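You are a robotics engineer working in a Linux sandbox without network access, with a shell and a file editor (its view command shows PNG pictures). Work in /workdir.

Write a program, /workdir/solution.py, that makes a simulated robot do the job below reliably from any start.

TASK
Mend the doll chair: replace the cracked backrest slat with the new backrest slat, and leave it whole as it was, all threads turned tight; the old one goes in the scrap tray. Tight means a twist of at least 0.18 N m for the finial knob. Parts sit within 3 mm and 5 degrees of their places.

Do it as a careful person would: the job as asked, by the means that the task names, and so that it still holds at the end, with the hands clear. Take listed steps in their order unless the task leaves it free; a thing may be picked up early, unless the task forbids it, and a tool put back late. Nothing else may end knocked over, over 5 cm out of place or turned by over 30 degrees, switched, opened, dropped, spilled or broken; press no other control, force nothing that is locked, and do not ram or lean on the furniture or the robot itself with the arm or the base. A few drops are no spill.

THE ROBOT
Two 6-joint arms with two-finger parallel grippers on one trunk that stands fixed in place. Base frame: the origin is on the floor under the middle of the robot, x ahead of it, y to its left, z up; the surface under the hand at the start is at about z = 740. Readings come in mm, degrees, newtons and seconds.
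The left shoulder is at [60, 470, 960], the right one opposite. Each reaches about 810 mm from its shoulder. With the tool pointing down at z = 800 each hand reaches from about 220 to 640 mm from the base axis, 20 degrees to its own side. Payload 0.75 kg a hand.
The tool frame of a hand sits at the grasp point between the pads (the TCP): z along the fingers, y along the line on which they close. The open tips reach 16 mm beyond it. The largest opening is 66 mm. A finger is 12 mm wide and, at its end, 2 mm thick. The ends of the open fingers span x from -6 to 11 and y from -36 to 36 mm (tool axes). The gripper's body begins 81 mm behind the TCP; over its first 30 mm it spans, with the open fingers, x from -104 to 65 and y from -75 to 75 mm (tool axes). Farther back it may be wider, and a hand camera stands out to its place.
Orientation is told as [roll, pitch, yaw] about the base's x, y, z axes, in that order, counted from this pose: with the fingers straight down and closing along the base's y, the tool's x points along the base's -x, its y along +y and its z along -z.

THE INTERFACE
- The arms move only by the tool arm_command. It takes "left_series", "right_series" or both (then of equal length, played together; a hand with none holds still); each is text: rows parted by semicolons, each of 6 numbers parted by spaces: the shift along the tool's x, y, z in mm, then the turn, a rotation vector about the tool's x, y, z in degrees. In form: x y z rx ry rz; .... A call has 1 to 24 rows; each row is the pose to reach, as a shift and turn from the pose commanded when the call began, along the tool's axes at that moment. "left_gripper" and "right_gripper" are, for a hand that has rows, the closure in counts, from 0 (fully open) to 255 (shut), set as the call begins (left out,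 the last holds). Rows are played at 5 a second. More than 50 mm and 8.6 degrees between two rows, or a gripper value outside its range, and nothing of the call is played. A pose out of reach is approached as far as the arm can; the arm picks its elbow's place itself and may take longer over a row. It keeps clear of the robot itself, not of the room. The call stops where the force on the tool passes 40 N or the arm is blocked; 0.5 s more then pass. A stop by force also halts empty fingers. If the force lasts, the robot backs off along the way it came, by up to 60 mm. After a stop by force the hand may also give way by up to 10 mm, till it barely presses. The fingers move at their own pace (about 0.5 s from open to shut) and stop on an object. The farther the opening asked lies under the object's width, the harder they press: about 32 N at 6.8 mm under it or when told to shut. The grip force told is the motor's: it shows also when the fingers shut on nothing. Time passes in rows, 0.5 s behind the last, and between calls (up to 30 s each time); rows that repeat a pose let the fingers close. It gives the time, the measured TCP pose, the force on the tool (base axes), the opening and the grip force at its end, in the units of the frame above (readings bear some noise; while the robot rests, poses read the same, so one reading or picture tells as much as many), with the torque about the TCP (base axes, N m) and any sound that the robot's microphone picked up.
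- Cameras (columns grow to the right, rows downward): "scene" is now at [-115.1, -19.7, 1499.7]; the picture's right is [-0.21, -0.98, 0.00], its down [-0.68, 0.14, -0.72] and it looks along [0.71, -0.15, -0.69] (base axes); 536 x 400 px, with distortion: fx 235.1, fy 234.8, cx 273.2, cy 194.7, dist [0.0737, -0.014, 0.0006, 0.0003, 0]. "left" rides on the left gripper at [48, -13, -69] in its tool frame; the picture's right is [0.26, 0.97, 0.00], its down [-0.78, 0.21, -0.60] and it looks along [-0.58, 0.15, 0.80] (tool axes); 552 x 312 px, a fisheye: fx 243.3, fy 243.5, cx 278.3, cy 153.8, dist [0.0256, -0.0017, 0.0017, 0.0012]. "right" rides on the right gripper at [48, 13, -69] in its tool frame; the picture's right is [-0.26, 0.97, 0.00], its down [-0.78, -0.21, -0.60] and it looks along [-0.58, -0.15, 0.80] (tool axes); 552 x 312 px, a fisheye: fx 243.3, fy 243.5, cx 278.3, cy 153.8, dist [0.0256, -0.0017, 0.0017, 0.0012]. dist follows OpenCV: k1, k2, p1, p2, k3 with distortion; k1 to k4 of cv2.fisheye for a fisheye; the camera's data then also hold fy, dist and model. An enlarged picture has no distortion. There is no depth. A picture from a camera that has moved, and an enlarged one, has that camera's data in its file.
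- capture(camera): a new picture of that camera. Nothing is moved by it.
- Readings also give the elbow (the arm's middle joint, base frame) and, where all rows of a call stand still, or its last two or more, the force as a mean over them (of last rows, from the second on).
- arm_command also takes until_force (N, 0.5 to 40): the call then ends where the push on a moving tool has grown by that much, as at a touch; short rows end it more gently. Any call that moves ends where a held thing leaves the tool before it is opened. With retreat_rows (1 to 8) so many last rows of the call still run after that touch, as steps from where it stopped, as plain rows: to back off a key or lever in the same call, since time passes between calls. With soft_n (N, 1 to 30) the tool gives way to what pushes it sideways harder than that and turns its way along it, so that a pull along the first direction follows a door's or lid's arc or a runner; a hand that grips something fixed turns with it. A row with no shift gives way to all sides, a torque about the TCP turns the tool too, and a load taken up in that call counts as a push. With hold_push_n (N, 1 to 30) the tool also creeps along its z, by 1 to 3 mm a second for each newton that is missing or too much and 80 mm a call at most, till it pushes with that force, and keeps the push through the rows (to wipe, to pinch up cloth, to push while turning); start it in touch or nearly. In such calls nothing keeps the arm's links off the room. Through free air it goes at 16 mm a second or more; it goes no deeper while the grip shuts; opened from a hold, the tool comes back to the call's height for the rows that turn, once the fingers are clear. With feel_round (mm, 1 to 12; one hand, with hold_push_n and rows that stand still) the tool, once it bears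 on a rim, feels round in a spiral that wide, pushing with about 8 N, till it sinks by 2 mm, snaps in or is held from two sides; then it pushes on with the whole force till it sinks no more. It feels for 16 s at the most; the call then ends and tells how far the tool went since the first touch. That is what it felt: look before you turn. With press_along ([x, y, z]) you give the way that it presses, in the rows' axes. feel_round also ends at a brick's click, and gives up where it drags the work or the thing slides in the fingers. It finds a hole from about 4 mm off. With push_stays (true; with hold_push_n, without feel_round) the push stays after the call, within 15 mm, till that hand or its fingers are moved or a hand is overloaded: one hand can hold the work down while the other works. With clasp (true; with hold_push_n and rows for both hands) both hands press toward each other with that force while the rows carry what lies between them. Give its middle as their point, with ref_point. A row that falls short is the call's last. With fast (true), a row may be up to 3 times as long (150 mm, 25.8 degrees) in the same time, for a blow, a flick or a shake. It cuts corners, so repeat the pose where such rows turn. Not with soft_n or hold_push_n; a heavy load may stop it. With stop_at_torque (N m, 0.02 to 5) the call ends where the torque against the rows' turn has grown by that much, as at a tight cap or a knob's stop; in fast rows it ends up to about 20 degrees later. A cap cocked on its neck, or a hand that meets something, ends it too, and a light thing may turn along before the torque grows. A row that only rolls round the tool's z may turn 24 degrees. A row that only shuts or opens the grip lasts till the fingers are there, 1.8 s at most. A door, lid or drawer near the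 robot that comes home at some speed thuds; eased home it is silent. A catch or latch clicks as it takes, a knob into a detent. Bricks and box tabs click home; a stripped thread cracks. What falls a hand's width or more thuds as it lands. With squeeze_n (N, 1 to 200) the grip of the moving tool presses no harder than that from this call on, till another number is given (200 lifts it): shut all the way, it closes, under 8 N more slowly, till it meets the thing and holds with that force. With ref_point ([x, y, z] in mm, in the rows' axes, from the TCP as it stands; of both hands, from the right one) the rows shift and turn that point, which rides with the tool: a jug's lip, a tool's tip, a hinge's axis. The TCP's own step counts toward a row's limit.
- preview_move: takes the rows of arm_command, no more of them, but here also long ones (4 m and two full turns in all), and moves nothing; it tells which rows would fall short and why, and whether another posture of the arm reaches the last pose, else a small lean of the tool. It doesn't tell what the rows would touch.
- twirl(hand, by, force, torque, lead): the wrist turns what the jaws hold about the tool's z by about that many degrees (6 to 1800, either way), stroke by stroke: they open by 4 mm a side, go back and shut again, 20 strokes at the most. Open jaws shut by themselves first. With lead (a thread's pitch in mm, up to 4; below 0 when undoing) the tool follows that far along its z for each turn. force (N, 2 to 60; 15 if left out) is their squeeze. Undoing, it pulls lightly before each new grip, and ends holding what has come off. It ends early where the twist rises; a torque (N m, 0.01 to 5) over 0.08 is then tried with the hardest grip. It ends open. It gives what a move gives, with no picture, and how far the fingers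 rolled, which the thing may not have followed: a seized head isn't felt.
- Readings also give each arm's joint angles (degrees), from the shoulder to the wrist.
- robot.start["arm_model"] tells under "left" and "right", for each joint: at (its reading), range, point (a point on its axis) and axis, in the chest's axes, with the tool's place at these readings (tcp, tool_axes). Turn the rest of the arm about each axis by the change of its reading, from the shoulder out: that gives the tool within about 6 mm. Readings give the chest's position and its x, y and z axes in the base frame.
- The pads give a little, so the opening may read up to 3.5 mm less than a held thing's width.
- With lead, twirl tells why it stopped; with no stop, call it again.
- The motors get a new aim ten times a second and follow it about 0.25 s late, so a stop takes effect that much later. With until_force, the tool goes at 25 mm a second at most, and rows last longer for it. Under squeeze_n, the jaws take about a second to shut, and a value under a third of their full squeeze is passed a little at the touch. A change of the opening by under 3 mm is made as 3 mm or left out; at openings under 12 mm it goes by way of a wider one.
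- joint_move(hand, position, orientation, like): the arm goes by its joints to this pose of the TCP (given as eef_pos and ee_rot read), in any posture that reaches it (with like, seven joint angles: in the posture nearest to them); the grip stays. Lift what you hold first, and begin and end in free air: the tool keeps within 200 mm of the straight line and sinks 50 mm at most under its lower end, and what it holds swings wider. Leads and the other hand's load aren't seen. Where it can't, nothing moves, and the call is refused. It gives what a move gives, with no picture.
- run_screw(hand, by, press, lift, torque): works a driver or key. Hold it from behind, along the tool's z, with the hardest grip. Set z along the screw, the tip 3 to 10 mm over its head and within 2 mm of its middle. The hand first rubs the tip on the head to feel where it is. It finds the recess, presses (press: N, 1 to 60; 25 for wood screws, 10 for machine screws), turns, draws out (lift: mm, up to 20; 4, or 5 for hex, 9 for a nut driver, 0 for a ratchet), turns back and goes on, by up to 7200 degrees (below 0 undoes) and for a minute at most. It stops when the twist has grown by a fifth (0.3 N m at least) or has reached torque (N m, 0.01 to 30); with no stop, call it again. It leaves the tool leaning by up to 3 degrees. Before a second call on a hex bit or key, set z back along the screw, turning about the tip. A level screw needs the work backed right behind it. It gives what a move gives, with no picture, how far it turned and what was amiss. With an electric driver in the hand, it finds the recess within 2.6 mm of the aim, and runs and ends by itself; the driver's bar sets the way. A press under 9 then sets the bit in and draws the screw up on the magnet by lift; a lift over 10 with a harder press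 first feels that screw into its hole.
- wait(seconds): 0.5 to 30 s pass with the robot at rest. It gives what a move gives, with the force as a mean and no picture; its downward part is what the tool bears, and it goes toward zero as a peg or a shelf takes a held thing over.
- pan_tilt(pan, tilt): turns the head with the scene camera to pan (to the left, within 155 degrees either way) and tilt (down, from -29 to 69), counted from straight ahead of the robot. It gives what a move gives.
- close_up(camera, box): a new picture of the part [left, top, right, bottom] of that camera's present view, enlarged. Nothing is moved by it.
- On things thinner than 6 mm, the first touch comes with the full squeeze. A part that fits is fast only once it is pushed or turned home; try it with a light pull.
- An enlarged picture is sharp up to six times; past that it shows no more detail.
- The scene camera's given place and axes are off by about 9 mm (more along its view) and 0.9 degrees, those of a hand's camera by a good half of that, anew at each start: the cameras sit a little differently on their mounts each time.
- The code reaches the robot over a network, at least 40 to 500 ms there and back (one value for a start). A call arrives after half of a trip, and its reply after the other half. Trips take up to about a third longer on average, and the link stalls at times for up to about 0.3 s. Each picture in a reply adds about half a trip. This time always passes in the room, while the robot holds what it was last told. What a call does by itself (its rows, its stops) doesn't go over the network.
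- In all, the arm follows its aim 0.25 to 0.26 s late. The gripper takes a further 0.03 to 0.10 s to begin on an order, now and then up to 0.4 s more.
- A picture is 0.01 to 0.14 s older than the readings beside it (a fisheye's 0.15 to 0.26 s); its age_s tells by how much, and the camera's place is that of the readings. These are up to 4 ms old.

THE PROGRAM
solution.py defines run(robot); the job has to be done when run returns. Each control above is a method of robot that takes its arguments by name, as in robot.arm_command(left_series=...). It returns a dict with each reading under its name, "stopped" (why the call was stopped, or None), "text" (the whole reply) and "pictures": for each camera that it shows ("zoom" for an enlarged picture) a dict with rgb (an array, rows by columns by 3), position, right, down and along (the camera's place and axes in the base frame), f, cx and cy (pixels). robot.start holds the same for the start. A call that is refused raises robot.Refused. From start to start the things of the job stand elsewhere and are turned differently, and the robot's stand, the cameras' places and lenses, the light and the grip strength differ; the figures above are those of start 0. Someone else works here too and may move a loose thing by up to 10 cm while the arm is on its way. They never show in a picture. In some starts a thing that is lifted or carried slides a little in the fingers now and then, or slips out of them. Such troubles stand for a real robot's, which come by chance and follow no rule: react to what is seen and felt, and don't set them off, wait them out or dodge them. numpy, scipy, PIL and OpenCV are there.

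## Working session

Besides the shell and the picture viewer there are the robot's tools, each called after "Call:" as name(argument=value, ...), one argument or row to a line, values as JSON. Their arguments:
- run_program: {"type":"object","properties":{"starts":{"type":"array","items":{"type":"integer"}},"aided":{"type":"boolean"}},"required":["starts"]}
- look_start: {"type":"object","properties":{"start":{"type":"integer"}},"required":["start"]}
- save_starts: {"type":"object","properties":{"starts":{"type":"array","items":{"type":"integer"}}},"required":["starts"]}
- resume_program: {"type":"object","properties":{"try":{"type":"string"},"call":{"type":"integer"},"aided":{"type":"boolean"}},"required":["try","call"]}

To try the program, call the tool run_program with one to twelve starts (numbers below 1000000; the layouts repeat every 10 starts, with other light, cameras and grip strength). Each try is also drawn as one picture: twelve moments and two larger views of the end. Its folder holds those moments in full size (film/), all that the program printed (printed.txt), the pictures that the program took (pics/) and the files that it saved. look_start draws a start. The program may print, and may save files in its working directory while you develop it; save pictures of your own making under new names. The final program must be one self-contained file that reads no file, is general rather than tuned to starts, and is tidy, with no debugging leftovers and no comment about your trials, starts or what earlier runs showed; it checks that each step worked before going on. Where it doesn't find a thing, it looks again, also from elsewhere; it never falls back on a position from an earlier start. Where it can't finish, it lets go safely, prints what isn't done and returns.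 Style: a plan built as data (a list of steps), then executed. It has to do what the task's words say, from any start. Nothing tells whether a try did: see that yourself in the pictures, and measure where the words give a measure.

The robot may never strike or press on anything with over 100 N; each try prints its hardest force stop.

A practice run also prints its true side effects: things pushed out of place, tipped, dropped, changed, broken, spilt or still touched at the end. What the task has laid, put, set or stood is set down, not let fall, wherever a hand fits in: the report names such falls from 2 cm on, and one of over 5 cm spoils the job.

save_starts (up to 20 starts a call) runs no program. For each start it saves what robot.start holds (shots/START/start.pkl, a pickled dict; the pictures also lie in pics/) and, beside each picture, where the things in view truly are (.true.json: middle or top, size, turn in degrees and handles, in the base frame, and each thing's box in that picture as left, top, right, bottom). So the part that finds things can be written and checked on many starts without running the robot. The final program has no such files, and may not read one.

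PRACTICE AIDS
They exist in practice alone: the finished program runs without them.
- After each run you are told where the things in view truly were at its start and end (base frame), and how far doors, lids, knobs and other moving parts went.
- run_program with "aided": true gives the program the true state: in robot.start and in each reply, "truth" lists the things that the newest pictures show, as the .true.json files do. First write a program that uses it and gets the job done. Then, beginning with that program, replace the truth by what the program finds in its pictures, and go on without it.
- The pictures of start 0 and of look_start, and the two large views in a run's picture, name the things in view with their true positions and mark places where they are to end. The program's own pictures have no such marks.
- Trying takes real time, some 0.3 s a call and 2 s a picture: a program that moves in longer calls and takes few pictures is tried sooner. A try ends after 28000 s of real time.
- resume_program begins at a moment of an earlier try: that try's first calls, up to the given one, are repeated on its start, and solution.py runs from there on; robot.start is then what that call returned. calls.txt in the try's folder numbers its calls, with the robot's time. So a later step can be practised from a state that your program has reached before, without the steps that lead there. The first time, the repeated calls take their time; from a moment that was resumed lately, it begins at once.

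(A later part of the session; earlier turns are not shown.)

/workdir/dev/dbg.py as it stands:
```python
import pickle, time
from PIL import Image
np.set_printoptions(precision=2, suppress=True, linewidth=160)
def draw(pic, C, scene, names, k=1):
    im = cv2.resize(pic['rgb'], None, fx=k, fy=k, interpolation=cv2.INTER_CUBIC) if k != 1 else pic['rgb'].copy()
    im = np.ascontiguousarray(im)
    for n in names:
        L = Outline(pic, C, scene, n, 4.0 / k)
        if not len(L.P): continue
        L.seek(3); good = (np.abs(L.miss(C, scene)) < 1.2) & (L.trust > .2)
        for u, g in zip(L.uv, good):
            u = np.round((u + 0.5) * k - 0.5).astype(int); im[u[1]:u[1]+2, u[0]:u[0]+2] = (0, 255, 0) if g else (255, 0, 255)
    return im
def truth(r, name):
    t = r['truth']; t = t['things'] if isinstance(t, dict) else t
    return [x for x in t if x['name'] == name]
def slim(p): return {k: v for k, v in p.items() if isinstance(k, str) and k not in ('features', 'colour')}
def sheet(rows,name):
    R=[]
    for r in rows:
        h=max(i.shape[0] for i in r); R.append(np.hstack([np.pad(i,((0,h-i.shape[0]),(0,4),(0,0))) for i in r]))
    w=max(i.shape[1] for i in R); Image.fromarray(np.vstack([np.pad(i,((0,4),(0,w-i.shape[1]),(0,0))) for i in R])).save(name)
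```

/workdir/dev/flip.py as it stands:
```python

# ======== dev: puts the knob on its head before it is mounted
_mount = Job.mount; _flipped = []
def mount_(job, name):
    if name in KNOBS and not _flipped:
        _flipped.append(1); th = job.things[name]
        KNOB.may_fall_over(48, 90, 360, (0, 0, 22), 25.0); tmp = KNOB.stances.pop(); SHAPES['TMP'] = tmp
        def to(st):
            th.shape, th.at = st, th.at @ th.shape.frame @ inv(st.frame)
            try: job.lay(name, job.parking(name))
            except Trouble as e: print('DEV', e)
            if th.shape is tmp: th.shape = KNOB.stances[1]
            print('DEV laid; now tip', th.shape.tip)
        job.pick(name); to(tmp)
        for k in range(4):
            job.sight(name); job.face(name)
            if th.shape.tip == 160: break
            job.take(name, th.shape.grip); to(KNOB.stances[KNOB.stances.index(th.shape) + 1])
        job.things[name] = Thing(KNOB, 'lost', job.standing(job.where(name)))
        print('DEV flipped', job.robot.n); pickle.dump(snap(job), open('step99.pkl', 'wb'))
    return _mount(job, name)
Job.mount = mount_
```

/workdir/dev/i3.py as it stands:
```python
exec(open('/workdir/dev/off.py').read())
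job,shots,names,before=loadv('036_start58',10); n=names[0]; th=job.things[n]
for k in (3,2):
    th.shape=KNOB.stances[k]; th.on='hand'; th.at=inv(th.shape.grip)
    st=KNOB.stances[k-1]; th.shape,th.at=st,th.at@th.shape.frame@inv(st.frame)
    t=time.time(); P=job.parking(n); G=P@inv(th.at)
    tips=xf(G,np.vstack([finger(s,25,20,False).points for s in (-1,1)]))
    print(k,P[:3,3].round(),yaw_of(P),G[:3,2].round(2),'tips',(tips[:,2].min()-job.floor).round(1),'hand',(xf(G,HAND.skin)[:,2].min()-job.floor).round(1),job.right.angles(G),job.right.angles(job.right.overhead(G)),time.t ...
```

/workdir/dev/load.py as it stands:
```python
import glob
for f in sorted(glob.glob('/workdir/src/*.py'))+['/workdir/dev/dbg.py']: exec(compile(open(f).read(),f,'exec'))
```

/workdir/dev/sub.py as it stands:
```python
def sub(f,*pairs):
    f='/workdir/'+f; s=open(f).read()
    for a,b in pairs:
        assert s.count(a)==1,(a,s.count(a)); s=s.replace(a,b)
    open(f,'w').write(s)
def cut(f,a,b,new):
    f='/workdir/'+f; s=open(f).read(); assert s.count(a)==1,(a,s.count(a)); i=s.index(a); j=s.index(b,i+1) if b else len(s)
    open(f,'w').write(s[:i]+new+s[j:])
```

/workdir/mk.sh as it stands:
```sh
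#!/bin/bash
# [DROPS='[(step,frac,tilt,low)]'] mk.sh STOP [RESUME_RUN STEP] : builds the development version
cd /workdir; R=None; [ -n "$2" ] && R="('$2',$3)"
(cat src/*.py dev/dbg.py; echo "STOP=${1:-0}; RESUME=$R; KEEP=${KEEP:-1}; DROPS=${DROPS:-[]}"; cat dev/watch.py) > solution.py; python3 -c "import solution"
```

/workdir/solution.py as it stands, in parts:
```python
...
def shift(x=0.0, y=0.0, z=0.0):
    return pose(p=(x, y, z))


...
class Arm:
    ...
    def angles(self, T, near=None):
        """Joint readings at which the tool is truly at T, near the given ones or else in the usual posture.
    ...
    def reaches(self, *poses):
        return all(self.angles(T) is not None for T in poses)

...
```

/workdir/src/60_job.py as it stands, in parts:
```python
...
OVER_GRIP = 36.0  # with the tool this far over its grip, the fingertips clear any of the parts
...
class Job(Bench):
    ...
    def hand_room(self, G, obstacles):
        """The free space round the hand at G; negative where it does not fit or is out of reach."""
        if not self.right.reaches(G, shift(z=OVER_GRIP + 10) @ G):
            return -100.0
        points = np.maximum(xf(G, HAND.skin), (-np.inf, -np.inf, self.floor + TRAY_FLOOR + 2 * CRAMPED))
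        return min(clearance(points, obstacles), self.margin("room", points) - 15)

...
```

```bash
cd /workdir; cut -c1-220 runs/041_start58/dev.txt | head -60; python3 - <<'EOF'
exec(open('/workdir/dev/load.py').read())
log=pickle.load(open('runs/041_start58/log.pkl','rb'))
for n,name,kw,r in log:
    if 337<=n<=356 and name=='arm_command':
        s=kw.get('right_series',''); print(n,len(s.split(';')),s.split(';')[0],'|',s.split(';')[-1],r['right_eef_pos'],r['right_joint angles'],r['right_elbow'])
EOF
```

```text
  v001 c328 t573 search15 ok | right knob r30/36 d[0.2 -0.2 0.8 -0.2 -0.  0.1]
  v002 c331 t578 look ok | right knob r67/76 d[0.4 -0.5 -0.4 -0.1 -0.1 -0.2]
     settle 2 [0.2 0.8 0.4 0.2 0.1 0.1];     sink [1.  0.4 0.9 0.1 0.1 0.1] F [0.3, -0.1, 1.3]
  v003 c341 t598 lookL48 FAIL | right knob r20/55 d[-6.8 -0.1 -0.4 -0.  4.1 -0.7]
DEV the right arm does not get to [ 328. -437.  775.]
DEV laid; now tip 90
    search15 False no guesses
  v004 c346 t606 search140L160 FAIL | right knob r8/23 d[-414. -395.7 716.2  0.  -0.  -47. ]
  v005 c349 t616 search380L160 FAIL | right knob s2/3 d[-264.6 -412.7 716.1  -0.   0.  -39.5]
could not put the right knob back: the right arm does not reach [ 370. -480. 1080.]
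could not see how things stand: the right arm does not reach over [ 289. -472.  840.]
could not put the right knob back: the right arm does not reach over [ 289. -472.  840.]
could not see how things stand: the right arm does not reach over [ 289. -472.  840.]
could not put the right knob back: the right arm does not reach over [ 289. -472.  840.]
could not see how things stand: the right arm does not reach over [ 289. -472.  840.]
could not put the right knob back: the right arm does not reach over [ 289. -472.  840.]
could not see how things stand: the right arm does not reach over [ 289. -472.  840.]
could not put the right knob back: the right arm does not reach over [ 289. -472.  840.]
could not see how things stand: the right arm does not reach over [ 289. -472.  840.]
could not put the right knob back: the right arm does not reach over [ 289. -472.  840.]
could not see how things stand: the right arm does not reach over [ 289. -472.  840.]
left undone ['put the right knob back', 'tighten the right knob', 'put the left knob back', 'tighten the left knob', 'put the chair back where it stood', 'clear the hands']
337 24 -2.796 0.328 -34.303 -0.004 -0.773 -0.068 |  80.142 71.719 -265.742 -0.160 0.207 -90.954 [318.2, -434.4, 1060.2] [6.8, -17.7, 0.0, 108.5, 1.4, 90.6, -81.7] [26.1, -473.9, 1264.1]
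338 1 0.902 -3.065 0.038 0.071 -0.030 0.601 | 0.902 -3.065 0.038 0.071 -0.030 0.601 [318.7, -434.3, 1060.2] [6.8, -17.7, 0.0, 108.5, 1.4, 90.4, -81.8] [26.1, -473.9, 1264.1]
339 12 0.429 1.086 25.510 5.057 0.222 0.045 |  6.968 -15.975 244.867 50.931 0.195 0.552 [324.5, -438.9, 869.6] [13.4, -18.5, 0.0, 159.7, -70.6, 9.5, -6.2] [21.8, -478.9, 1262.8]
342 5 -1.375 8.111 9.752 0.086 -0.253 0.028 |  0.253 25.953 22.718 0.056 -0.015 -0.155 [316.8, -436.7, 832.9] [14.6, -8.3, 0.0, 163.0, -135.0, 13.4, 60.1] [75.1, -466.1, 1265.0]
343 10 11.095 3.948 -4.853 -1.277 2.104 0.122 |  -2.709 -0.614 2.377 0.124 -0.433 -0.111 [314.7, -435.6, 830.8] [14.9, -7.9, 0.0, 163.4, -138.0, 14.0, 62.8] [77.0, -464.9, 1265.2]
344 24 3.099 -25.463 -19.296 -4.253 0.746 0.655 |  -11.537 -191.643 -207.670 -39.668 -40.498 -84.897 [315.6, -435.9, 840.8] [14.2, -11.7, 0.0, 161.1, -101.8, 8.7, 25.9] [57.9, -470.9, 1266.0]
345 2 0.000 0.000 0.000 0.000 0.000 0.000 |  2.913 0.919 -0.114 -0.015 0.033 0.602 [316.4, -438.2, 841.9] [13.2, -12.0, 0.0, 161.0, -101.6, 8.0, 25.5] [56.0, -471.0, 1266.2]
347 24 4.473 2.646 -0.937 -0.043 -0.217 7.546 |  58.647 45.071 -20.416 -0.091 -0.390 167.264 [293.7, -472.8, 841.8] [0.3, -17.5, 0.0, 166.2, -156.8, 2.9, 164.2] [26.1, -470.0, 1264.1]
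348 4 -1.754 -2.524 -0.860 -0.008 -0.005 6.943 |  -2.031 -3.085 -2.126 0.036 -0.230 13.287 [291.7, -474.8, 842.1] [-0.5, -18.1, 0.0, 166.4, -157.8, 2.1, 172.2] [23.0, -470.0, 1263.8]
```

```bash
cd /workdir; python3 - <<'EOF'
exec(open('/workdir/dev/load.py').read())
import glob
for f in sorted(glob.glob('runs/035*'))+['runs/033_start26']:
    log=pickle.load(open(f+'/log.pkl','rb'))
    q=np.array([r['right_joint angles'] for n,name,kw,r in log if 'right_joint angles' in r]); l=np.array([r['left_joint angles'] for n,name,kw,r in log if 'left_joint angles' in r])
    print(f,'R roll',q[:,4].min(),q[:,4].max(),'elbow',q[:,3].max(),'L roll',l[:,4].min(),l[:,4].max())
EOF
```

```text
runs/035_start42 R roll -28.1 22.7 elbow 136.3 L roll -1.8 100.9
runs/035_start49 R roll -28.1 22.9 elbow 137.1 L roll -2.0 103.5
runs/035_start50 R roll -28.1 23.3 elbow 135.7 L roll -2.0 103.4
runs/035_start51 R roll -28.1 22.6 elbow 138.8 L roll -2.1 102.7
runs/035_start52 R roll -27.9 22.6 elbow 134.8 L roll -1.8 101.3
runs/035_start53 R roll -28.2 22.8 elbow 138.1 L roll -2.0 103.5
runs/035_start54 R roll -28.1 23.1 elbow 136.0 L roll -2.1 104.0
runs/035_start55 R roll -27.8 23.2 elbow 136.3 L roll -2.0 103.8
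runs/035_start56 R roll -28.2 22.8 elbow 137.8 L roll -1.8 102.5
runs/035_start57 R roll -28.0 23.3 elbow 129.9 L roll -1.9 107.9
runs/035_start58 R roll -27.9 132.7 elbow 146.5 L roll -2.3 107.0
runs/035_start59 R roll -27.9 22.8 elbow 138.7 L roll -2.0 102.6
runs/033_start26 R roll -15.7 4.3 elbow 134.3 L roll -1.8 101.1
```

```bash
cd /workdir; cat > /tmp/e.py <<'EOF'
exec(open('/workdir/dev/sub.py').read())
sub('src/60_job.py',
('''negative where it does not fit or is out of reach."""
        if not self.right.reaches(G, shift(z=OVER_GRIP + 10) @ G):
''','''negative where it does not fit, or is not within easy reach."""
        joints = [self.right.angles(T) for T in (G, shift(z=OVER_GRIP + 10) @ G)]
        if any(q is None or abs(q[3]) > 70 for q in joints):
'''))
EOF
python3 /tmp/e.py; awk 'length>120{print FILENAME": "FNR}' src/*.py; python3 dev/i3.py; ./mk.sh 16 035_start58 14; cat dev/flip.py >> solution.py; python3 -c "import solution"
```

```text
3 [ 335. -450.  739.] 90.0 [ 0.    0.53 -0.85] tips 4.0 hand 4.0 [-18.35  24.72 134.04  48.19  44.79  31.27] [-18.35 -13.01 110.04  31.14  95.2   71.75] 1.793942928314209
2 [ 335. -435.  739.] -90.00000000000001 [-0.   -0.62 -0.79] tips 2.6 hand 2.6 [ 30.72  29.99 127.06 -40.73  54.59 -23.87] [ 30.72  -7.06 106.25 -31.8  102.3  -58.74] 3.0451126098632812
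```

Call:
resume_program(
  try="035_start58",
  call=326,
)

```text
start 58: the program ran to its end; ended at 925 s after 184 calls; force stops 0; side effects: none; picture: runs/042_start58/film.png
truly, at the start (base frame, mm): doll chair middle [412.0, -93.0, 864.0], turned -107.0 degrees; backrest slat middle [309.0, -315.0, 763.0], turned -96.0 degrees; backrest slat middle [474.0, -112.0, 937.0], turned -107.0 degrees; crest rail middle [474.0, -112.0, 977.0], turned -107.0 degrees; finial knob middle [495.0, -40.0, 998.0], turned -107.0 degrees; finial knob middle [452.0, -183.0, 998.0], turned -107.0 degrees; cracked backrest slat middle [474.0, -112.0, 891.0], turned -107.0 degrees; doll scrap top [477.0, -303.0, 744.0], turned -98.0 degrees; long spacer middle [346.0, 444.0, 750.0], turned 1.0 degrees; long spacer middle [348.0, 373.0, 750.0], turned -180.0 degrees; scrap tray middle [477.0, -303.0, 755.0], turned -98.0 degrees; short spacer middle [322.0, 302.0, 750.0], turned 0.0 degrees; long spacer middle [482.0, 443.0, 750.0], turned 179.0 degrees
truly, at the end (base frame, mm): doll chair middle [402.0, -75.0, 864.0], turned 166.0 degrees; backrest slat middle [387.0, -137.0, 891.0], turned 166.0 degrees; backrest slat middle [388.0, -137.0, 937.0], turned 166.0 degrees; crest rail middle [387.0, -136.0, 977.0], turned 166.0 degrees; finial knob middle [329.0, -537.0, 757.0], turned 157.0 degrees; finial knob middle [314.0, -119.0, 998.0], turned -98.0 degrees; cracked backrest slat middle [475.0, -299.0, 767.0], turned 172.0 degrees; doll scrap top [477.0, -303.0, 744.0], turned -98.0 degrees; short spacer middle [414.0, 301.0, 750.0], turned 2.0 degrees; short spacer middle [506.0, 302.0, 750.0], turned -1.0 degrees; short spacer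 middle [322.0, 302.0, 750.0], turned 0.0 degrees; scrap tray middle [477.0, -303.0, 755.0], turned -98.0 degrees; short spacer middle [596.0, 301.0, 750.0], turned -2.0 degrees; long spacer middle [484.0, 372.0, 750.0], turned -1.0 degrees; long spacer middle [348.0, 373.0, 750.0], turned -180.0 degrees; short spacer middle [596.0, 372.0, 750.0], turned 1.0 degrees
steps 16
```

```bash
cd /workdir; cut -c1-220 runs/042_start58/dev.txt | head -64
```

```text
  v001 c328 t573 search15 ok | right knob r30/36 d[0.2 -0.2 0.8 -0.2 -0.  0.1]
  v002 c331 t578 look ok | right knob r67/78 d[0.3 -0.1 -0.4 -0.1 -0.1 -0. ]
     settle 2 [ 0.5  0.1  0.9  0.2 -0.4  0.1];     sink [ 0.6  1.1  0.3  0.4 -0.3 -0. ] F [0.4, -0.3, 0.4]
  v003 c340 t601 lookL48 ok | right knob r51/57,s10/10 d[-0.3 1.6 -0.  0.1 0.1 -0.8]
     settle 3 [ 0.5  0.6 -0.4  0.2 -0.2  0.1];     sink [-0.3  0.5  1.3  0.1 -0.1  0.3] F [-2.7, -2.4, 3.6]
  v004 c347 t614 lookL48 FAIL | right knob r12/78 d[7.7 -0.7 -0.2 0. -0.  8.7]
  v005 c348 t614 search25L90 ok | right knob r63/67 d[15.8 -0.5 -0.4 -0.1 0.3 1. ]
DEV laid; now tip 90
  v006 c350 t622 search15L90 ok | right knob r31/31 d[0.4 -1.5 1.1 -0.1 -0.  0. ]
  v007 c353 t626 lookL90 ok | right knob r61/75 d[0.2 0.5 -0.2 0. -0.  0.2]
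  v008 c354 t626 search25L90 FAIL | right knob r62/76 d[-0.1 0.4 -0.1 0.1 0. -0.1]
     settle 2 [ 0.4  0.7  0.2 -0.2 -0.2  0.2];     sink [-0.5  1.6  0.9 -0.1 -0.2  0.2] F [1.5, -0.6, 1.9]
  v009 c363 t650 lookL128 ok | right knob r45/50 d[0.2 -0. -0.2 -0.  0.3 -0.3]
     settle 2 [ 1.8  3.2  1.4  0.8 -0.1 -0. ];     sink [ 2.   4.   1.3  0.8 -0.1  0.1] F [-3.5, -1.9, 4.5]
  v010 c369 t661 lookL128 ok | right knob r61/76 d[0.1 -0.6 -0.2 -0.1 -0.  0.4]
  v011 c370 t661 search25L128 FAIL | right knob r63/74 d[0.1 0.3 -0.2 0.1 -0. -0.2]
DEV laid; now tip 128
  v012 c372 t667 search15L128 ok | right knob r35/35 d[-0.8 0.1 1.1 -0.1 -0. -0. ]
  v013 c375 t671 lookL128 ok | right knob r74/76 d[0.3 0.1 -0.5 0.2 0.1 -0.2]
     settle 2 [0.4 0.8 0.2 0.2 0.  0.1];     sink [ 0.1  1.4  0.3  0.2  0.1 -0.2] F [0.5, 0.0, 1.4]
  v014 c384 t694 lookL160 ok | right knob r44/49 d[0.3 -0.2 -0.2 0.1 -0.4 1.1]
     settle 2 [ 0.5  3.3  0.6  0.8 -0.2 -0.2];     sink [-1.2  3.2  1.6  0.8  0.3  0.2] F [-1.7, 0.3, 4.7]
  v015 c390 t704 lookL160 ok | right knob r74/77 d[-0.1 0.3 -0.  0.2 0.1 -1.9]
DEV laid; now tip 160
  v016 c392 t708 search15L160 ok | right knob r28/32 d[-0.4 -0.5 0.9 -0.1 -0.2 0.8]
DEV flipped 392
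  v017 c394 t709 search15 FAIL | right knob r20/35 d[2.8 -1.5 -0.1 0. -0. -1.9]
  v018 c394 t709 search140L160 ok | right knob r29/30 d[0.1 -1.4 0.9 -0. -0.2 -0.5]
  v019 c397 t716 lookL160 ok | right knob r69/72 d[-0.5 1.5 -0.4 0.  0.1 0.2]
     settle 2 [ 0.8  0.7  1.  -0.  -0.5 -0.1];     sink [ 1.7  1.3  0.6  0.1 -0.5 -0.3] F [1.1, 0.3, 2.2]
   [call 403 t 731.7 STOP stopped in row 10 (right hand): the held thing left the tool; the commanded pose is now the measured one heard: thud | stopped in row 10 (right hand): the held thing left the tool; the commanded
could not put the right knob back: the right arm was stopped: stopped in row 10 (right hand): the held thing left the tool; the commanded pose is now the measured one
    sight left 0.93
  v020 c415 t751 look FAIL | chair r60/60,s117/140,l105/106 d[1.8 -0.1 -0.1 -0.1 -0.2 0.1] | right knob r12/76,s1/28,l8/46 d[-2.1 1.9 14.5 0.2 0.9 7.8] rel[72.9  1.9 255.5  0.2  0.9  7.8]
  v021 c419 t751 look FAIL | chair r61/61,s116/138,l106/107 d[2. -0.2 -0.2 -0.1 -0.1 0.1] | right knob r11/76,s1/28,l6/46 d[-2.4 2. 14.4 -0.  0.5 7.1] rel[72.6  2. 255.4 -0.  0.5  7.1]
    search15 False no guesses
  v022 c421 t758 search140L90 ok | right knob r31/31 d[42.5  -0.3  0.6  -0.1  -0.2 -179. ]
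  v023 c425 t770 lookL90 ok | right knob r65/76 d[-1.4 -0. -0.1 -0.1 0. -0.2]
     settle 2 [-1.  -0.3  1.  -0.  -0.1 -0.1];     sink [ 0.1  0.1  0.8 -0.  -0.1 -0. ] F [0.0, -0.1, 1.5]
    sight right 0.85
  v024 c437 t796 lookL90 ok | chair r17/17,s129/133,l105/116 d[0.3 -0.3 0.3 -0.1 -0. -0. ] | right knob r43/58,s22/22,l27/40 d[0.7 -0. -5.2 0. -3.8 -0. ] rel[73.2 -6.2 269.9 -2.8  0.2  0.1]
     settle 3 [ 0.3  0.5  0.6 -0.1  0.1 -0.2];     sink [-0.5  0.5 -0.3 -0.3  0.1  0. ] F [0.8, 0.6, 1.1]
  v025 c444 t804 lookL90 ok | chair r18/18,s133/137,l106/114 d[0.4 -0.4 -0.1 -0. -0.  0. ] | right knob r33/56,s20/22,l28/39 d[-0.5 0. -0.5 0.  0.8 -0.3] rel[75.4 -0.3 252.3  1.2 -0.3  0.1]
     sink [-0.5  1.1  1.8  0.1  0.   0.1] F [0.1, -0.4, 2.5]
  v026 c448 t808 lookL90 ok | chair r19/19,s139/142,l107/114 d[0.5 -0.5 -0.5 -0.  0. -0.3] | right knob r35/55,s19/20,l31/39 d[-0.1 -0. -0.1 -0.  0.4 0.2] rel[74.9 -0.2 247.  1.3 -0.1  0.4]
  v027 c456 t824 look ok | chair r64/64,s121/140,l106/107 d[1.6 0.6 0.8 0. -0.1 -0.1] | right knob r67/81,s27/28,l38/44 d[0. -0.2 0. -0.1 -0.5 0.3] rel[75.  -0.2 247.  -0.1 -0.5  0.3]

== step 15 call 456 t 824 real 370 done: put the right knob back
  v028 c462 t836 look ok | chair r58/59,s124/128 d[-0.8 1.1 -0.7 0. -0. -0.1] | right knob r65/77,s26/27 d[0.1 -0.1 0.8 0.1 0.1 -0. ] rel[75.2 -0.3 247.8 -0.1 -0.4  0.3]
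     settle 2 [ 0.5 -0.5 -0.3 -0.2 -0.1 -0.1];     sink [-0.1 -0.1 -0.  -0.2 -0.1 -0.1] F [1.8, 0.2, 1.0]
  v029 c468 t848 look ok | right knob r62/70 d[-0.3 0.9 0.6 -0. -0.2 1.6] ecc[-0.3 -1.  5. ]
 r315:T0.06,o24.8  v030 c471 t856 look ok | right knob r61/71 d[0.5 0.9 0.8 -0.1 -0.3 5.5] ecc[0.4 -1.  5.6]
 r315:T0.11,o24.8  v031 c474 t864 look ok | right knob r61/71 d[-0.  0.7 0.5 -0.1 -0.2 5.1] ecc[-0.1 -0.8 6.2]
 r315:T0.07,o24.8  v032 c477 t873 look ok | right knob r61/72 d[-0.4 0.3 0.5 -0.1 -0.3 5.4] ecc[-0.4 -0.4 7. ]
 r315:T0.07,o24.8  v033 c480 t881 look ok | right knob r62/73 d[-0.3 0.3 0.6 -0. -0.3 6.1] ecc[-0.3 -0.4 7.6]
 r315:T0.04,o24.8  v034 c483 t889 look ok | right knob r60/73 d[-0.8 -0.7 0.6 -0.1 -0.2 6.5] ecc[-0.8 0.6 8.3]
 r315:T0.06,o24.8  v035 c486 t898 look ok | right knob r61/72 d[-0.7 -0.1 0.6 -0. -0.3 5.4] ecc[-0.8 -0.  9.1]
 r180:T0.06,o24.8  v036 c489 t904 look ok | right knob r60/73 d[-0.4 -0.2 0.6 -0.1 -0.2 6.4] ecc[-0.4 0.1 9.4]
 r3:T0.04 r3:T0.09 r15:T0.07 r15:T0.05 r15:T0.1 r15:T0.07 r15:T0.05 r15:T0.19 r3:T0.21 r3:T0.24 r3:T0.27 r3:T0.32 r2:T0.34    sight left 0.87
  v037 c510 t924 look ok | chair r84/90,s120/134,l84/95 d[-1.3 1.4 -0.4 0.1 -0.  1.2] | right knob r40/51,s21/23,l33/41 d[-0.  0.3 0.1 -0.1 -0.7 1.7] rel[74.7 -0.1 241.1  0.6 -0.5 118.6]

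== step 16 call 510 t 924 real 661 
```

```bash
cd /workdir; cp runs/042_start58/step99.pkl runs/042_start58/step14.pkl; ./mk.sh 15 042_start58 14
```

```text
(no output)
```

Call:
resume_program(
  try="042_start58",
  call=392,
)

```text
start 58: the program ran to its end; ended at 860 s after 80 calls; force stops 0; side effects: none; picture: runs/043_start58/film.png
truly, at the start (base frame, mm): doll chair middle [412.0, -93.0, 864.0], turned -107.0 degrees; backrest slat middle [309.0, -315.0, 763.0], turned -96.0 degrees; backrest slat middle [474.0, -112.0, 937.0], turned -107.0 degrees; crest rail middle [474.0, -112.0, 977.0], turned -107.0 degrees; finial knob middle [495.0, -40.0, 998.0], turned -107.0 degrees; finial knob middle [452.0, -183.0, 998.0], turned -107.0 degrees; cracked backrest slat middle [474.0, -112.0, 891.0], turned -107.0 degrees; doll scrap top [477.0, -303.0, 744.0], turned -98.0 degrees; long spacer middle [346.0, 444.0, 750.0], turned 1.0 degrees; long spacer middle [348.0, 373.0, 750.0], turned -180.0 degrees; scrap tray middle [477.0, -303.0, 755.0], turned -98.0 degrees; short spacer middle [322.0, 302.0, 750.0], turned 0.0 degrees; long spacer middle [482.0, 443.0, 750.0], turned 179.0 degrees
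truly, at the end (base frame, mm): doll chair middle [401.0, -74.0, 864.0], turned 165.0 degrees; backrest slat middle [385.0, -136.0, 891.0], turned 165.0 degrees; backrest slat middle [386.0, -136.0, 937.0], turned 165.0 degrees; crest rail middle [384.0, -135.0, 977.0], turned 165.0 degrees; finial knob middle [329.0, -537.0, 757.0], turned 157.0 degrees; finial knob middle [312.0, -117.0, 1004.0], turned 99.0 degrees; cracked backrest slat middle [475.0, -299.0, 767.0], turned 172.0 degrees; doll scrap top [477.0, -303.0, 744.0], turned -98.0 degrees; short spacer middle [414.0, 301.0, 750.0], turned 2.0 degrees; short spacer middle [506.0, 302.0, 750.0], turned -1.0 degrees; short spacer middle [322.0, 302.0, 750.0], turned 0.0 degrees; short spacer middle [596.0, 301.0, 750.0], turned -2.0 degrees; long spacer middle [484.0, 372.0, 750.0], turned -1.0 degrees; scrap tray middle [477.0, -303.0, 755.0], turned -98.0 degrees; long spacer middle [348.0, 373.0, 750.0], turned -180.0 degrees; short spacer middle [596.0, 372.0, 750.0], turned 1.0 degrees
steps 15
```

```bash
cd /workdir; cut -c1-200 runs/043_start58/dev.txt | head -64;  ./mk.sh 13 035_start49 11
```

```text
  v001 c394 t709 search15 FAIL | right knob r17/31 d[2.8 -1. -0.1 -0. -0.  1.4]
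  v002 c394 t709 search140L160 ok | right knob r29/30 d[0.2 -0.8 0.9 -0. -0.2 -0.8]
  v003 c397 t715 lookL160 ok | right knob r69/72 d[-0.4 1.1 -0.4 0.1 0.1 0. ]
     settle 2 [-0.2  0.6 -1.1  0.  -0.1  0.1];     sink [ 0.4  0.8 -0.3  0.1 -0.1 -0.1] F [0.6, -0.5, 1.9]
  v004 c406 t736 lookL128 ok | right knob r50/55,s32/35 d[0.7 0.2 0. -0.1 -0. -0.8]
     settle 3 [ 0.8  0.5  0.5  0.  -0.4  0.2];     sink [-1.7  0.9  1.6  0.1  0.   0.1] F [-0.5, -1.6, 5.0]
  v005 c413 t749 lookL128 ok | right knob r69/72 d[0.5 -0. -0.2 0.  0.  1.4]
  v006 c415 t752 search15L128 ok | right knob r35/35 d[-0.5 -0.8 0.4 0.1 0.1 -0.2]
  v007 c418 t756 lookL128 ok | right knob r74/77 d[0.6 0. -0.  0.1 0.1 -0.1]
     settle 2 [ 0.8  0.5  0.5 -0.  -0.5  0.3];     sink [ 0.3  1.6  1.   0.2 -0.6  0.1] F [1.0, -1.0, 1.2]
  v008 c428 t783 lookL90 ok | right knob r41/55 d[-1.9 0.2 0.4 0.  8.  0.6]
     settle 3 [ 1.   0.4 -0.1  0.1 -0.   0.1];     sink [ 0.4  0.1  2.9 -0.  -0.1  0.2] F [-3.7, -1.3, 10.3]
  v009 c435 t797 lookL90 ok | right knob r74/76 d[1.9 0.2 0.2 0.  0.2 -0.4]
  v010 c437 t800 search15L90 ok | right knob r31/31 d[0.4 1.  0.2 -0.1 -0.  0.2]
  v011 c440 t804 lookL90 ok | right knob r61/76 d[-0.1 -1.1 -0.4 -0.  0.1 -0.1]
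  v012 c441 t804 search25L90 FAIL | right knob r61/76 d[0.1 0.5 -0.  0. -0. -0.1]
     settle 2 [ 0.7  0.6  0.6  0.3 -0.2  0. ];     sink [-1.9  1.3 -0.1  0.3  0.4 -0. ] F [-0.7, -0.4, 1.7]
    sight right 0.92
  v013 c453 t831 lookL90 ok | chair r12/12,s132/132,l90/92 d[-0.4 0.3 -1.1 -0.1 0.1 -0. ] | right knob r41/56,s21/21,l15/25 d[-1.3 0.1 -0.2 -0.  0.2 -0.6] rel[75.6 -0. 279.5 -0.2 -0.5 -0.2]
     settle 3 [ 0.6  0.   0.4  0.1 -0.   0.1];     sink [-0.2  0.8 -0.   0.2  0.2  0.2] F [1.1, 0.5, 1.9]
  v014 c460 t840 lookL90 ok | chair r18/19,s137/139,l90/92 d[0.1 -0.2 0.5 0.1 -0.1 0. ] | right knob r39/57,s16/16,l27/38 d[-0.7 0. -0.3 0.  1.6 0.1] rel[75.7 -0.1 252.  1.6 -0.1  0.2]
     sink [-0.8  1.   3.   0.7  0.1  0.3] F [-1.7, -3.6, 5.2]
  v015 c464 t844 lookL90 ok | chair r20/21,s138/140,l92/93 d[1.1 0.1 0.3 -0.  0. -0.1] | right knob r45/56,s18/18,l26/38 d[0.2 -0.1 0.4 0. -0.1 -0.4] rel[75.1  0.2 247.  1.  -0.5  0.4]
  v016 c472 t859 look ok | chair r63/63,s111/137,l91/92 d[0.7 -0.3 0.2 -0.1 0.  0. ] | right knob r68/79,s28/29,l36/44 d[0.1 -0.1 0. -0.1 -0.6 0.9] rel[75.1 -0.1 247.  -0.1 -0.6  0.9]

== step 15 call 472 t 859 real 371 
```

Call:
resume_program(
  try="035_start49",
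  call=233,
)

```text
start 49: the program ran to its end; ended at 922 s after 273 calls; force stops 0; side effects: none; picture: runs/044_start49/film.png
truly, at the start (base frame, mm): doll chair middle [365.0, -66.0, 864.0], turned -80.0 degrees; backrest slat middle [305.0, -254.0, 763.0], turned -104.0 degrees; backrest slat middle [428.0, -56.0, 937.0], turned -80.0 degrees; crest rail middle [428.0, -56.0, 977.0], turned -80.0 degrees; finial knob middle [415.0, 18.0, 998.0], turned -80.0 degrees; finial knob middle [440.0, -130.0, 998.0], turned -80.0 degrees; cracked backrest slat middle [428.0, -56.0, 891.0], turned -80.0 degrees; doll scrap top [486.0, -326.0, 744.0], turned -95.0 degrees; short spacer middle [322.0, 302.0, 750.0], turned 0.0 degrees
truly, at the end (base frame, mm): doll chair middle [423.0, -107.0, 864.0], turned 162.0 degrees; backrest slat middle [402.0, -168.0, 891.0], turned -18.0 degrees; backrest slat middle [402.0, -168.0, 937.0], turned 162.0 degrees; crest rail middle [536.0, -529.0, 756.0], turned 177.0 degrees; finial knob middle [340.0, -536.0, 757.0], turned 155.0 degrees; finial knob middle [401.0, -479.0, 757.0], turned 110.0 degrees; cracked backrest slat middle [490.0, -326.0, 767.0], turned -5.0 degrees; doll scrap top [486.0, -326.0, 744.0], turned -95.0 degrees; scrap tray middle [486.0, -326.0, 755.0], turned -95.0 degrees; short spacer middle [414.0, 301.0, 750.0], turned 2.0 degrees; short spacer middle [506.0, 302.0, 750.0], turned -1.0 degrees; short spacer middle [322.0, 302.0, 750.0], turned 0.0 degrees; short spacer middle [596.0, 301.0, 750.0], turned -2.0 degrees; long spacer middle [484.0, 372.0, 750.0], turned -1.0 degrees; long spacer middle [348.0, 373.0, 750.0], turned -180.0 degrees; short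 spacer middle [596.0, 372.0, 750.0], turned 1.0 degrees
steps 13
```

```bash
cd /workdir; cut -c1-230 runs/044_start49/dev.txt | head -150
```

```text
  v001 c236 t472 search15 ok | new slat r62/62 d[-0.3 1.5 0.6 0.7 0.1 -0.1]
  v002 c239 t477 look ok | new slat r165/180 d[0.8 -1.4 -0.2 0.1 0.3 -0.1]
     settle 1 [-0.3  1.3  2.   0.3 -0.  -0.1];     sink [-0.7  2.6  1.9  0.2 -0.2 -0.3] F [0.6, 0.7, 1.8]
  v003 c249 t494 look ok | chair r32/32,s167/178,l161/175 d[-0.9 -0.1 -1.8 -0.  0.1 -0.1] | new slat r79/84,s29/54,l67/75 d[0.8 0.7 -1.5 0.3 -0.1 -0.5] rel[-1.5 -0.6 271.5  0.6  0.2  0.1]
     settle 3 [ 0.3 -0.1  0.3 -0.1 -0.2 -0.1];     sink [-0.6  1.5 -0.2 -0.   0.3 -0.2] F [1.5, 0.6, 1.4]
  v004 c256 t506 look ok | chair r18/18,s144/176,l152/167 d[-0.4 -1.1 0.2 -0.  0.1 0.2] | new slat r82/84,s40/55,l113/140 d[-0.3 -0.1 0.1 -0.  0.1 -0.1] rel[1.  -0.5 224.7  0.1 -0.3 -0.4]
     sink [ 1.1  0.2 -0.3  0.   0.1 -0.4] F [1.4, 0.2, 0.9]
  v005 c260 t508 look ok | chair r15/15,s147/174,l143/157 d[0.2 0.2 0.1 0. -0. -0.1] | new slat r74/77,s37/48,l99/130 d[2.6 -0.2 0.5 -0.1 -4.1 0.2] rel[1.4 -0.1 212.  -0.2 -4.2 -0.4]
     settle 6 [ 0.5 -0.2 -0.4 -0.1 -0.3 -0.1];     sink [-1.   2.2 -0.1  0.4  0.3 -0.2] F [0.5, 0.6, -0.1]
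  v006 c271 t530 look ok | chair r19/19,s150/175,l158/172 d[0.6 0.2 -0.  0.  0. -0.1] | new slat r91/94,s38/49,l135/141 d[0. -0.1 0.1 -0.1 -0.2 -0.2] rel[1.2 -2.3 225.1 -0.4 -0.6 -0.3]
     settle 3 [-0.1  0.1 -0.6 -0.1  0.   0.1];     sink [-0.4  1.  -2.3 -0.1  0.3 -0.1] F [2.2, 1.4, 0.6]
  v007 c279 t544 look ok | chair r18/19,s150/175,l153/167 d[0.3 -0.3 0.1 -0. -0.  0. ] | new slat r87/90,s36/52,l136/140 d[0.1 -0. -0.1 -0.1 0.1 -0. ] rel[0.9 -0.6 222.5  0.  -0.2 -0.1]
     sink [-0.4  0.8  8.6  0.4 -0.5 -0. ] F [-0.9, -1.6, 13.6]
  v008 c283 t547 look ok | chair r19/19,s146/176,l150/163 d[-0.5 -0.3 -0.2 -0.1 0. -0. ] | new slat r84/87,s37/51,l132/134 d[-0.  0.1 -0.  0.  0.1 0.1] rel[0.7 -0.8 220.5 -0.6  0.5  0. ]
     settle 5 [ 1.3 -0.2 -0.2 -0.  -0.1  0. ];     sink [ 0.5  0.9  0.3  0.1  0.2 -0.3] F [0.4, 0.9, 0.7]
  v009 c293 t566 look ok | chair r19/20,s148/174,l156/171 d[0.3 0.6 -0.1 0. -0. -0.1] | new slat r89/91,s36/50,l111/137 d[-2.1 -0.  0.2 -0.  3.6 0. ] rel[-2.3 -1.5 225.6 -0.1  3.3 -0.2]
     settle 4 [-0.4 -0.2 -0.2 -0.   0.1  0.1];     sink [-1.3  1.2 -1.4  0.1  0.4 -0.2] F [1.7, 1.0, 1.5]
  v010 c302 t582 look ok | chair r17/17,s148/174,l152/167 d[-0. -0.2 0.2 -0.  0.  0.1] | new slat r83/86,s40/55,l133/139 d[-0.1 -0. -0.  0. -0.1 -0.1] rel[1.6 -0.7 223.4 -0.  -0.6 -0.4]
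     sink [-0.8  0.4  1.2  0.1  0.2 -0.2] F [0.0, -1.2, 1.7]
  v011 c306 t585 look ok | chair r15/15,s144/175,l143/159 d[-0.1 -0.1 -0.3 -0.  0. -0.1] | new slat r73/74,s39/48,l109/129 d[0.  0. -0.1 -0.  0.3 -0.1] rel[1.  -0.1 213.3 -0.  -0.2 -0.3]
     sink [-0.5  1.2  2.   0.1  0.2 -0.2] F [0.1, 0.1, 4.2]
  v012 c312 t595 look ok | chair r47/52,s148/173,l127/148 d[0.6 -0.4 1.2 0. -0. -0.4] | new slat r87/93,s20/28,l85/89 d[0.5 -0. -0.1 0.4 0.2 0.1] rel[0.5 -0. 127.9  0.4  0.2  0.1]

== step 12 call 312 t 595 real 1023 done: fit the new slat
  v013 c314 t599 search15 ok | sound slat r69/70 d[1.6 -1.2 1.2 0.1 0.2 0. ]
  v014 c317 t604 look ok | sound slat r173/181 d[-1.1 1.3 -0.3 0.4 0.1 -0. ]
     settle 2 [ 0.5 -0.2 -1.4  0.2 -0.2  0.2];     sink [-0.5  1.8 -0.3  0.1 -0.1 -0.2] F [0.4, -0.8, 1.7]
  v015 c327 t622 look ok | chair r31/31,s173/179,l134/146 d[0.3 1.2 -0.5 0.  0.  0.2] | sound slat r56/57,s25/48,l54/76 d[0.1 0.2 -5.7 0.  0.4 0.1] rel[1.5 -3.4 269.8  0.8  0.1  0.2]
     settle 5 [ 0.6  0.6 -0.1  0.1 -0.1  0.1];     sink [-0.3  0.1 -3.8 -0.3  0.2 -0.1] F [2.9, 2.1, 0.1]
  v016 c336 t642 look ok | chair r24/24,s156/181,l123/135 d[-0.5 -1.6 -0.1 -0.1 -0.  0.1] | sound slat r45/48,s27/38,l110/135 d[0.1 0.1 -1. -0. -0.1 -0.1] rel[1.2  1.4 220.3  0.4 -0.2 -0.3]
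     settle 3 [-0.1  0.1 -0.8 -0.2  0.  -0. ];     sink [-1.3  1.3 -1.8 -0.1  0.4 -0.2] F [0.8, 1.4, 0.9]
  v017 c344 t656 look ok | chair r18/18,s149/177,l125/136 d[0.2 0.8 -0.1 0.1 -0. -0.1] | sound slat r44/48,s24/35,l137/140 d[-0.1 0.1 -0.5 -0.1 -0.2 -0.1] rel[1.8 -1.1 222.7  0.1 -0.6 -0.1]
     settle 2 [ 0.3 -0.5 -0.2 -0.  -0.  -0.1];     sink [-0.5  1.1 -1.8 -0.3  0.2 -0.1] F [1.4, 1.6, 0.4]
  v018 c351 t668 look ok | chair r19/19,s148/178,l121/135 d[-0.5 -0.1 -0.2 0.  0. -0.1] | sound slat r45/48,s24/36,l133/141 d[-0.1 0.  0.1 -0.1 0.  0. ] rel[1.2 -0.5 223.5  0.2 -0.2 -0.1]
     sink [ 1.  -0.1  0.8 -0.2 -0.  -0.3] F [3.2, 1.3, 5.2]
  v019 c355 t670 look ok | chair r16/16,s145/179,l116/129 d[0.5 0.1 -0.1 0. -0. -0. ] | sound slat r43/46,s26/31,l106/132 d[2.5 -0.1 0.3 -0.1 -3.8 0.1] rel[1.3 -0. 213.5  0.  -3.7 -0.1]
     settle 3 [ 0.1  0.3 -0.4 -0.   0.3 -0. ];     sink [ 0.1  0.8 -1.3 -0.1  0.4 -0.1] F [1.2, 1.2, 2.1]
  v020 c363 t683 look ok | chair r20/21,s151/179,l123/136 d[0.3 0.2 -0.2 0.  0. -0.1] | sound slat r48/49,s24/34,l138/141 d[0.1 0. -0.4 -0. -0.1 -0. ] rel[0.1 -0.7 223.6  0.1 -0.5 -0. ]
     sink [-0.2  0.3  8.3  0.5 -0.4 -0. ] F [-0.7, -1.0, 13.9]
  v021 c367 t686 look ok | chair r20/20,s144/180,l121/133 d[-0.1 0.8 0.2 -0.1 -0.2 0. ] | sound slat r45/46,s21/33,l116/135 d[-2.5 0.6 -3.4 -0.1 3.9 1.1] rel[-1.8 -1.5 216.6 -0.6  4.2  1.1]
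     settle 5 [ 0.2  0.3 -0.2  0.2 -0.1  0.1];     sink [-0.9  1.3 -2.5  0.1  0.6 -0.2] F [0.8, 0.3, 0.2]
  v022 c377 t704 look ok | chair r19/19,s153/180,l132/144 d[-0.1 -0.6 -0.4 0.  0.2 -0. ] | sound slat r50/51,s24/34,l115/141 d[-1.3 -0.5 3.8 0.  1.6 -1. ] rel[-0.4 -0.6 226.7  0.1  1.  -1.2]
     settle 5 [ 1.  -0.6  0.5  0.2 -0.1  0. ];     sink [-1.   1.9  0.2  0.1  0.3 -0.2] F [0.3, 0.4, 1.6]
  v023 c387 t724 look ok | chair r18/18,s161/180,l123/137 d[0.2 -0.2 0.1 0. -0. -0. ] | sound slat r48/49,s25/36,l131/142 d[-0.1 -0. -0.3 0. -0.1 -0.2] rel[1.5 -1.2 224.8  0.  -0.5 -0.3]
     sink [ 1.3 -0.4 -0.8  0.1  0.  -0.5] F [3.6, 0.3, 3.7]
  v024 c391 t726 look ok | chair r15/15,s152/179,l115/128 d[-0.  0.3 0.1 -0.  0.1 -0.2] | sound slat r42/44,s27/33,l100/130 d[3.6 -0.2 0.9 -0.1 -5.6 0.2] rel[1.8 -0.1 211.5 -0.2 -5.8 -0.3]
     settle 6 [-0.3 -0.3 -0.  -0.1  0.1  0. ];     sink [-0.4  0.6  1.6  0.1  0.1 -0.2] F [0.6, 0.5, 3.8]
  v025 c402 t748 look ok | chair r19/21,s153/179,l122/134 d[-0.4 -0.1 0. -0. -0. -0. ] | sound slat r46/47,s24/35,l131/141 d[-0.1 0.1 -6.3 0.1 0.2 -0.2] rel[1.1 -0.4 220.2 -0.  0.  -0.4]
     sink [ 2.1 -0.3  3.8  0.4 -0.2 -0.3] F [2.6, -1.5, 3.0]
  v026 c406 t750 look ok | chair r17/17,s143/179,l118/130 d[0.4 -0.2 0. -0.  0.2 -0.1] | sound slat r44/46,s24/30,l113/131 d[4.3 -0.  1. -0. -6.5 -0. ] rel[1.7 -0.5 210.3 -0.4 -6.5 -0.4]
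could not put the sound slat back: the sound slat did not enter
  v027 c413 t763 look FAIL | sound slat r84/90,s44/125 d[-0.5 0.5 -2.8 0.2 -0.4 0. ]
  v028 c417 t770 look ok | sound slat r83/88,s80/81 d[-1.4 0.4 -2.  0.2 0.  0.1]
     settle 3 [-0.1 -0.9 -0.7 -0.  -0.  -0.3];     sink [-0.3  1.5 -0.1  0.6 -0.1 -0.3] F [0.6, -0.7, 0.8]
  v029 c424 t784 look ok | sound slat r163/179 d[1. -0.1 0.2 0.5 0.2 0.1]
    sight left 0.84
  v030 c428 t791 search15 ok | sound slat r69/71 d[2.7 -1.5 0.9 0.1 0.2 0.1]
  v031 c431 t796 look ok | sound slat r176/184 d[-2.  1.1 -0.2 0.5 0.2 -0. ]
     settle 2 [ 0.6 -0.   0.9 -0.1 -0.2 -0.2];     sink [ 1.7  1.5  0.8  0.  -0.1 -0.4] F [-0.3, 0.5, 1.0]
  v032 c441 t814 look ok | chair r31/35,s173/183,l157/167 d[1.3 1.2 -0.4 0.1 0.1 0.1] | sound slat r54/56,s25/49,l62/72 d[0.4 0.4 -1.1 0.1 -0. -0.4] rel[2.3 -1.6 276.4  0.2  0.4  0.3]
     settle 5 [ 0.1 -0.   0.8 -0.1 -0.2  0. ];     sink [ 0.6  2.1  1.7  0.3 -0.1 -0. ] F [1.3, 0.9, 0.1]
  v033 c450 t832 look ok | chair r19/19,s154/180,l157/172 d[-0.6 -0.7 -0.4 -0.  0.  0.1] | sound slat r59/60,s24/34,l112/141 d[-0.1 0.2 -0.2 0.  0.1 -0.1] rel[0.4 -1.7 226.9 -0.2  0.1 -0.2]
     settle 3 [ 0.4 -0.1  0.4  0.1 -0.1  0.2];     sink [-0.5  1.4 -0.3  0.3  0.2 -0.1] F [0.9, -0.1, 0.6]
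  v034 c458 t846 look ok | chair r18/18,s153/179,l145/164 d[0.1 -0. -0.2 0. -0.  0. ] | sound slat r47/48,s27/36,l95/140 d[0.1 0.2 -0.4 0. -0.2 -0.1] rel[1.2 -1.2 224.5 -0.1 -0.5 -0.2]
     settle 4 [ 0.8 -0.2  0.2  0.   0.  -0.1];     sink [ 0.8  1.8  1.8  0.5 -0.  -0.1] F [0.8, 0.5, 1.3]
  v035 c467 t862 look ok | chair r18/18,s155/181,l157/173 d[-0.6 0.2 -0.  0.  0.1 -0. ] | sound slat r49/50,s22/35,l112/141 d[-0.4 -0.  0.3 -0.  0.2 0. ] rel[-0.2 -2.4 227.1 -0.4 -0.  -0. ]
     settle 2 [-0.1  0.  -0.7 -0.1  0.2  0.2];     sink [-0.1  1.1 -2.1 -0.1  0.2 -0. ] F [1.3, 0.5, 0.4]
  v036 c474 t874 look ok | chair r18/18,s154/180,l150/163 d[-0.1 0. -0.1 0. -0. -0. ] | sound slat r45/47,s26/36,l120/141 d[0.1 0. -0.3 -0.  0.  0. ] rel[0.8 -0.8 222.7  0.2 -0.3  0. ]
     sink [-0.   1.5  8.9  0.8 -0.3 -0.1] F [-1.8, -3.3, 11.3]
  v037 c478 t877 look ok | chair r21/23,s151/179,l147/162 d[0.4 -0.7 -0. -0.1 -0.  0.1] | sound slat r48/51,s24/35,l120/138 d[0.1 -0.  0.4 0.  0. -0.1] rel[0.5 -1.6 221.2 -0.8  0.1 -0.2]
     settle 3 [-0.3 -0.2 -0.1  0.   0.2  0.2];     sink [ 0.5  1.3  1.7  0.2  0.  -0.1] F [0.4, 0.1, 1.4]
  v038 c486 t891 look ok | chair r18/18,s151/180,l159/174 d[0.  0.4 -0.1 0.  0. -0.1] | sound slat r49/50,s22/35,l115/141 d[-0.1 0. -0.2 0.  0.1 0.1] rel[-0.3 -1.8 226.5 -0.  -0.1 -0. ]
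     settle 5 [ 0.2  0.6  0.4  0.1  0.3 -0.1];     sink [-0.3  0.8 -1.9 -0.1  0.4 -0.3] F [0.7, 0.5, 0.9]
  v039 c496 t910 look ok | chair r18/18,s151/181,l150/165 d[-0.1 0.2 0.1 0.1 0. -0. ] | sound slat r47/48,s26/36,l120/141 d[0.1 0. -0. -0. -0.  0. ] rel[0.9 -0.5 223.1  0.2 -0.5 -0.2]
     sink [-0.2  0.   0.9 -0.   0.2 -0.2] F [0.3, -0.6, 1.0]
  v040 c500 t913 look ok | chair r18/20,s138/180,l143/158 d[0.2 -0.4 0.4 -0. -0.1 0.1] | sound slat r53/53,s24/29,l100/129 d[-0. -0.3 0.5 -0.1 0.3 -0.2] rel[0.5  0.2 212.9  0.  0.1 -0.4]
     sink [-0.7  0.3  2.3  0.   0.  -0.2] F [1.0, -0.9, 5.4]
  v041 c506 t921 look ok | chair r44/45,s158/193,l127/143 d[0.6 0.7 0.9 0.1 -0.1 -0.4] | sound slat r82/98,s26/30,l86/87 d[0.8 -2.6 0.4 -3.2 0.  0.1] rel[0.8 -2.6 174.4 -3.2  0.  0.1]

== step 13 call 506 t 921 real 1508 
```

```bash
cd /workdir; cat dev/entry.py; python3 dev/entry.py slat 035 | cut -c1-200 | head -80
```

```text
import re,glob,sys,numpy as np
np.set_printoptions(precision=1,suppress=True,linewidth=170)
what=sys.argv[1]; rows=[]
for f in sorted(sum((glob.glob(f'/workdir/runs/{r}_start*/dev.txt') for r in sys.argv[2:]),[])):
    run=f.split('/')[-2]; txt=open(f).read()
    for seg in re.split(r'== step ',txt)[11:]:
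        rel=[(m.group(1),np.array(m.group(2).split(),float)) for m in re.finditer(r'v(\d+) .*'+what+r' [rs]\d.* rel\[([^\]]*)\]',seg)]
        if what=='slat': r=[(v,x) for v,x in rel if 205<x[2]<232]
        else: r=[(v,x) for v,x in rel if 232<x[2]<258 and (what=='rail' or x[2]>245)]
        if r: print(run[4:].replace('start',''),' | '.join(f'{x[0]:4.1f} {x[1]:4.1f} {x[2]:5.1f} p{x[4]:4.1f} y{x[5]*(what!="knob"):4.1f}' for v,x in r[:5]))
42 -0.0 -0.6 226.9 p 0.5 y-0.0 |  0.4 -0.3 213.9 p 0.4 y 0.0
42  0.4 -1.8 224.9 p 0.6 y 0.1 |  0.4  0.3 227.6 p 0.4 y-0.3 |  0.4 -0.2 215.9 p 0.5 y-0.1
49  2.0  0.4 224.6 p-0.3 y-0.3 |  2.0  0.1 213.5 p-4.2 y-0.3
50 -0.8  0.1 225.0 p 0.1 y-0.3 | -0.4  0.3 212.7 p 0.1 y-0.2
50  0.8 -0.7 224.0 p-0.0 y-0.1 |  0.6 -0.3 211.2 p 0.0 y-0.1
51  0.1 -0.1 224.8 p 0.4 y-0.1 |  0.1 -0.3 213.2 p 0.9 y 0.1
51 -0.1 -0.3 226.8 p 1.1 y-0.1 |  0.2 -0.1 215.3 p 1.2 y-0.1
52 -0.3 -0.2 224.3 p 0.3 y-0.0 | -0.1  0.1 211.8 p 0.6 y 0.0
52  0.9 -0.6 224.0 p-0.1 y 0.1 |  0.9  0.2 210.5 p 0.1 y 0.2
53  0.1 -1.2 222.7 p 0.2 y 0.2 |  0.9 -1.2 223.6 p-0.1 y 0.1 |  0.3 -0.6 212.6 p 0.2 y-0.1
53  0.6 -1.2 222.8 p 0.1 y 0.1 | -0.2  0.2 223.5 p-0.2 y-0.2 |  0.3 -0.2 211.3 p-0.1 y-0.2
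54  0.7  0.3 223.2 p-0.0 y-0.1 |  0.8  0.0 210.8 p 0.2 y-0.2
54  0.7  0.2 224.8 p 0.1 y-0.3 |  1.0 -0.0 211.8 p-0.0 y-0.2
55  0.9 -0.3 223.2 p-0.5 y-0.2 |  0.9 -0.7 210.1 p-0.8 y 0.0
55  1.4 -0.3 224.9 p 0.8 y-0.2 |  0.9 -0.4 211.6 p 0.9 y-0.1
56  2.5 -0.5 222.2 p-0.9 y-0.2 |  1.7 -1.1 223.4 p-0.5 y-0.1 |  1.4 -0.4 213.4 p-4.0 y-0.2
56  0.4  0.1 221.9 p-0.6 y-0.2 |  0.4  0.1 210.4 p-0.3 y-0.1
57  0.7 -0.9 221.3 p-0.3 y 0.1 |  0.3 -0.5 208.9 p 0.6 y-0.0
57  0.1  0.5 223.2 p-0.1 y 0.0 | -0.4 -0.5 211.5 p 0.3 y 0.1
58 -0.6  0.5 223.4 p 0.2 y 0.1 | -0.4 -0.1 211.6 p 0.5 y 0.1
58 -1.5  0.9 223.4 p 0.1 y 0.1 | -0.8  0.2 212.9 p 0.3 y 0.1
59  1.2  0.0 223.4 p-0.1 y-0.4 |  1.2 -0.3 211.9 p-0.6 y-0.0
59  1.6  1.2 222.1 p 0.1 y-0.2 |  0.4 -1.1 223.5 p-0.2 y-0.2 |  0.3 -1.9 221.1 p-0.1 y-0.1 |  1.5  0.1 225.5 p-0.0 y-0.3 |  1.1 -0.3 213.2 p 0.1 y-0.1
```

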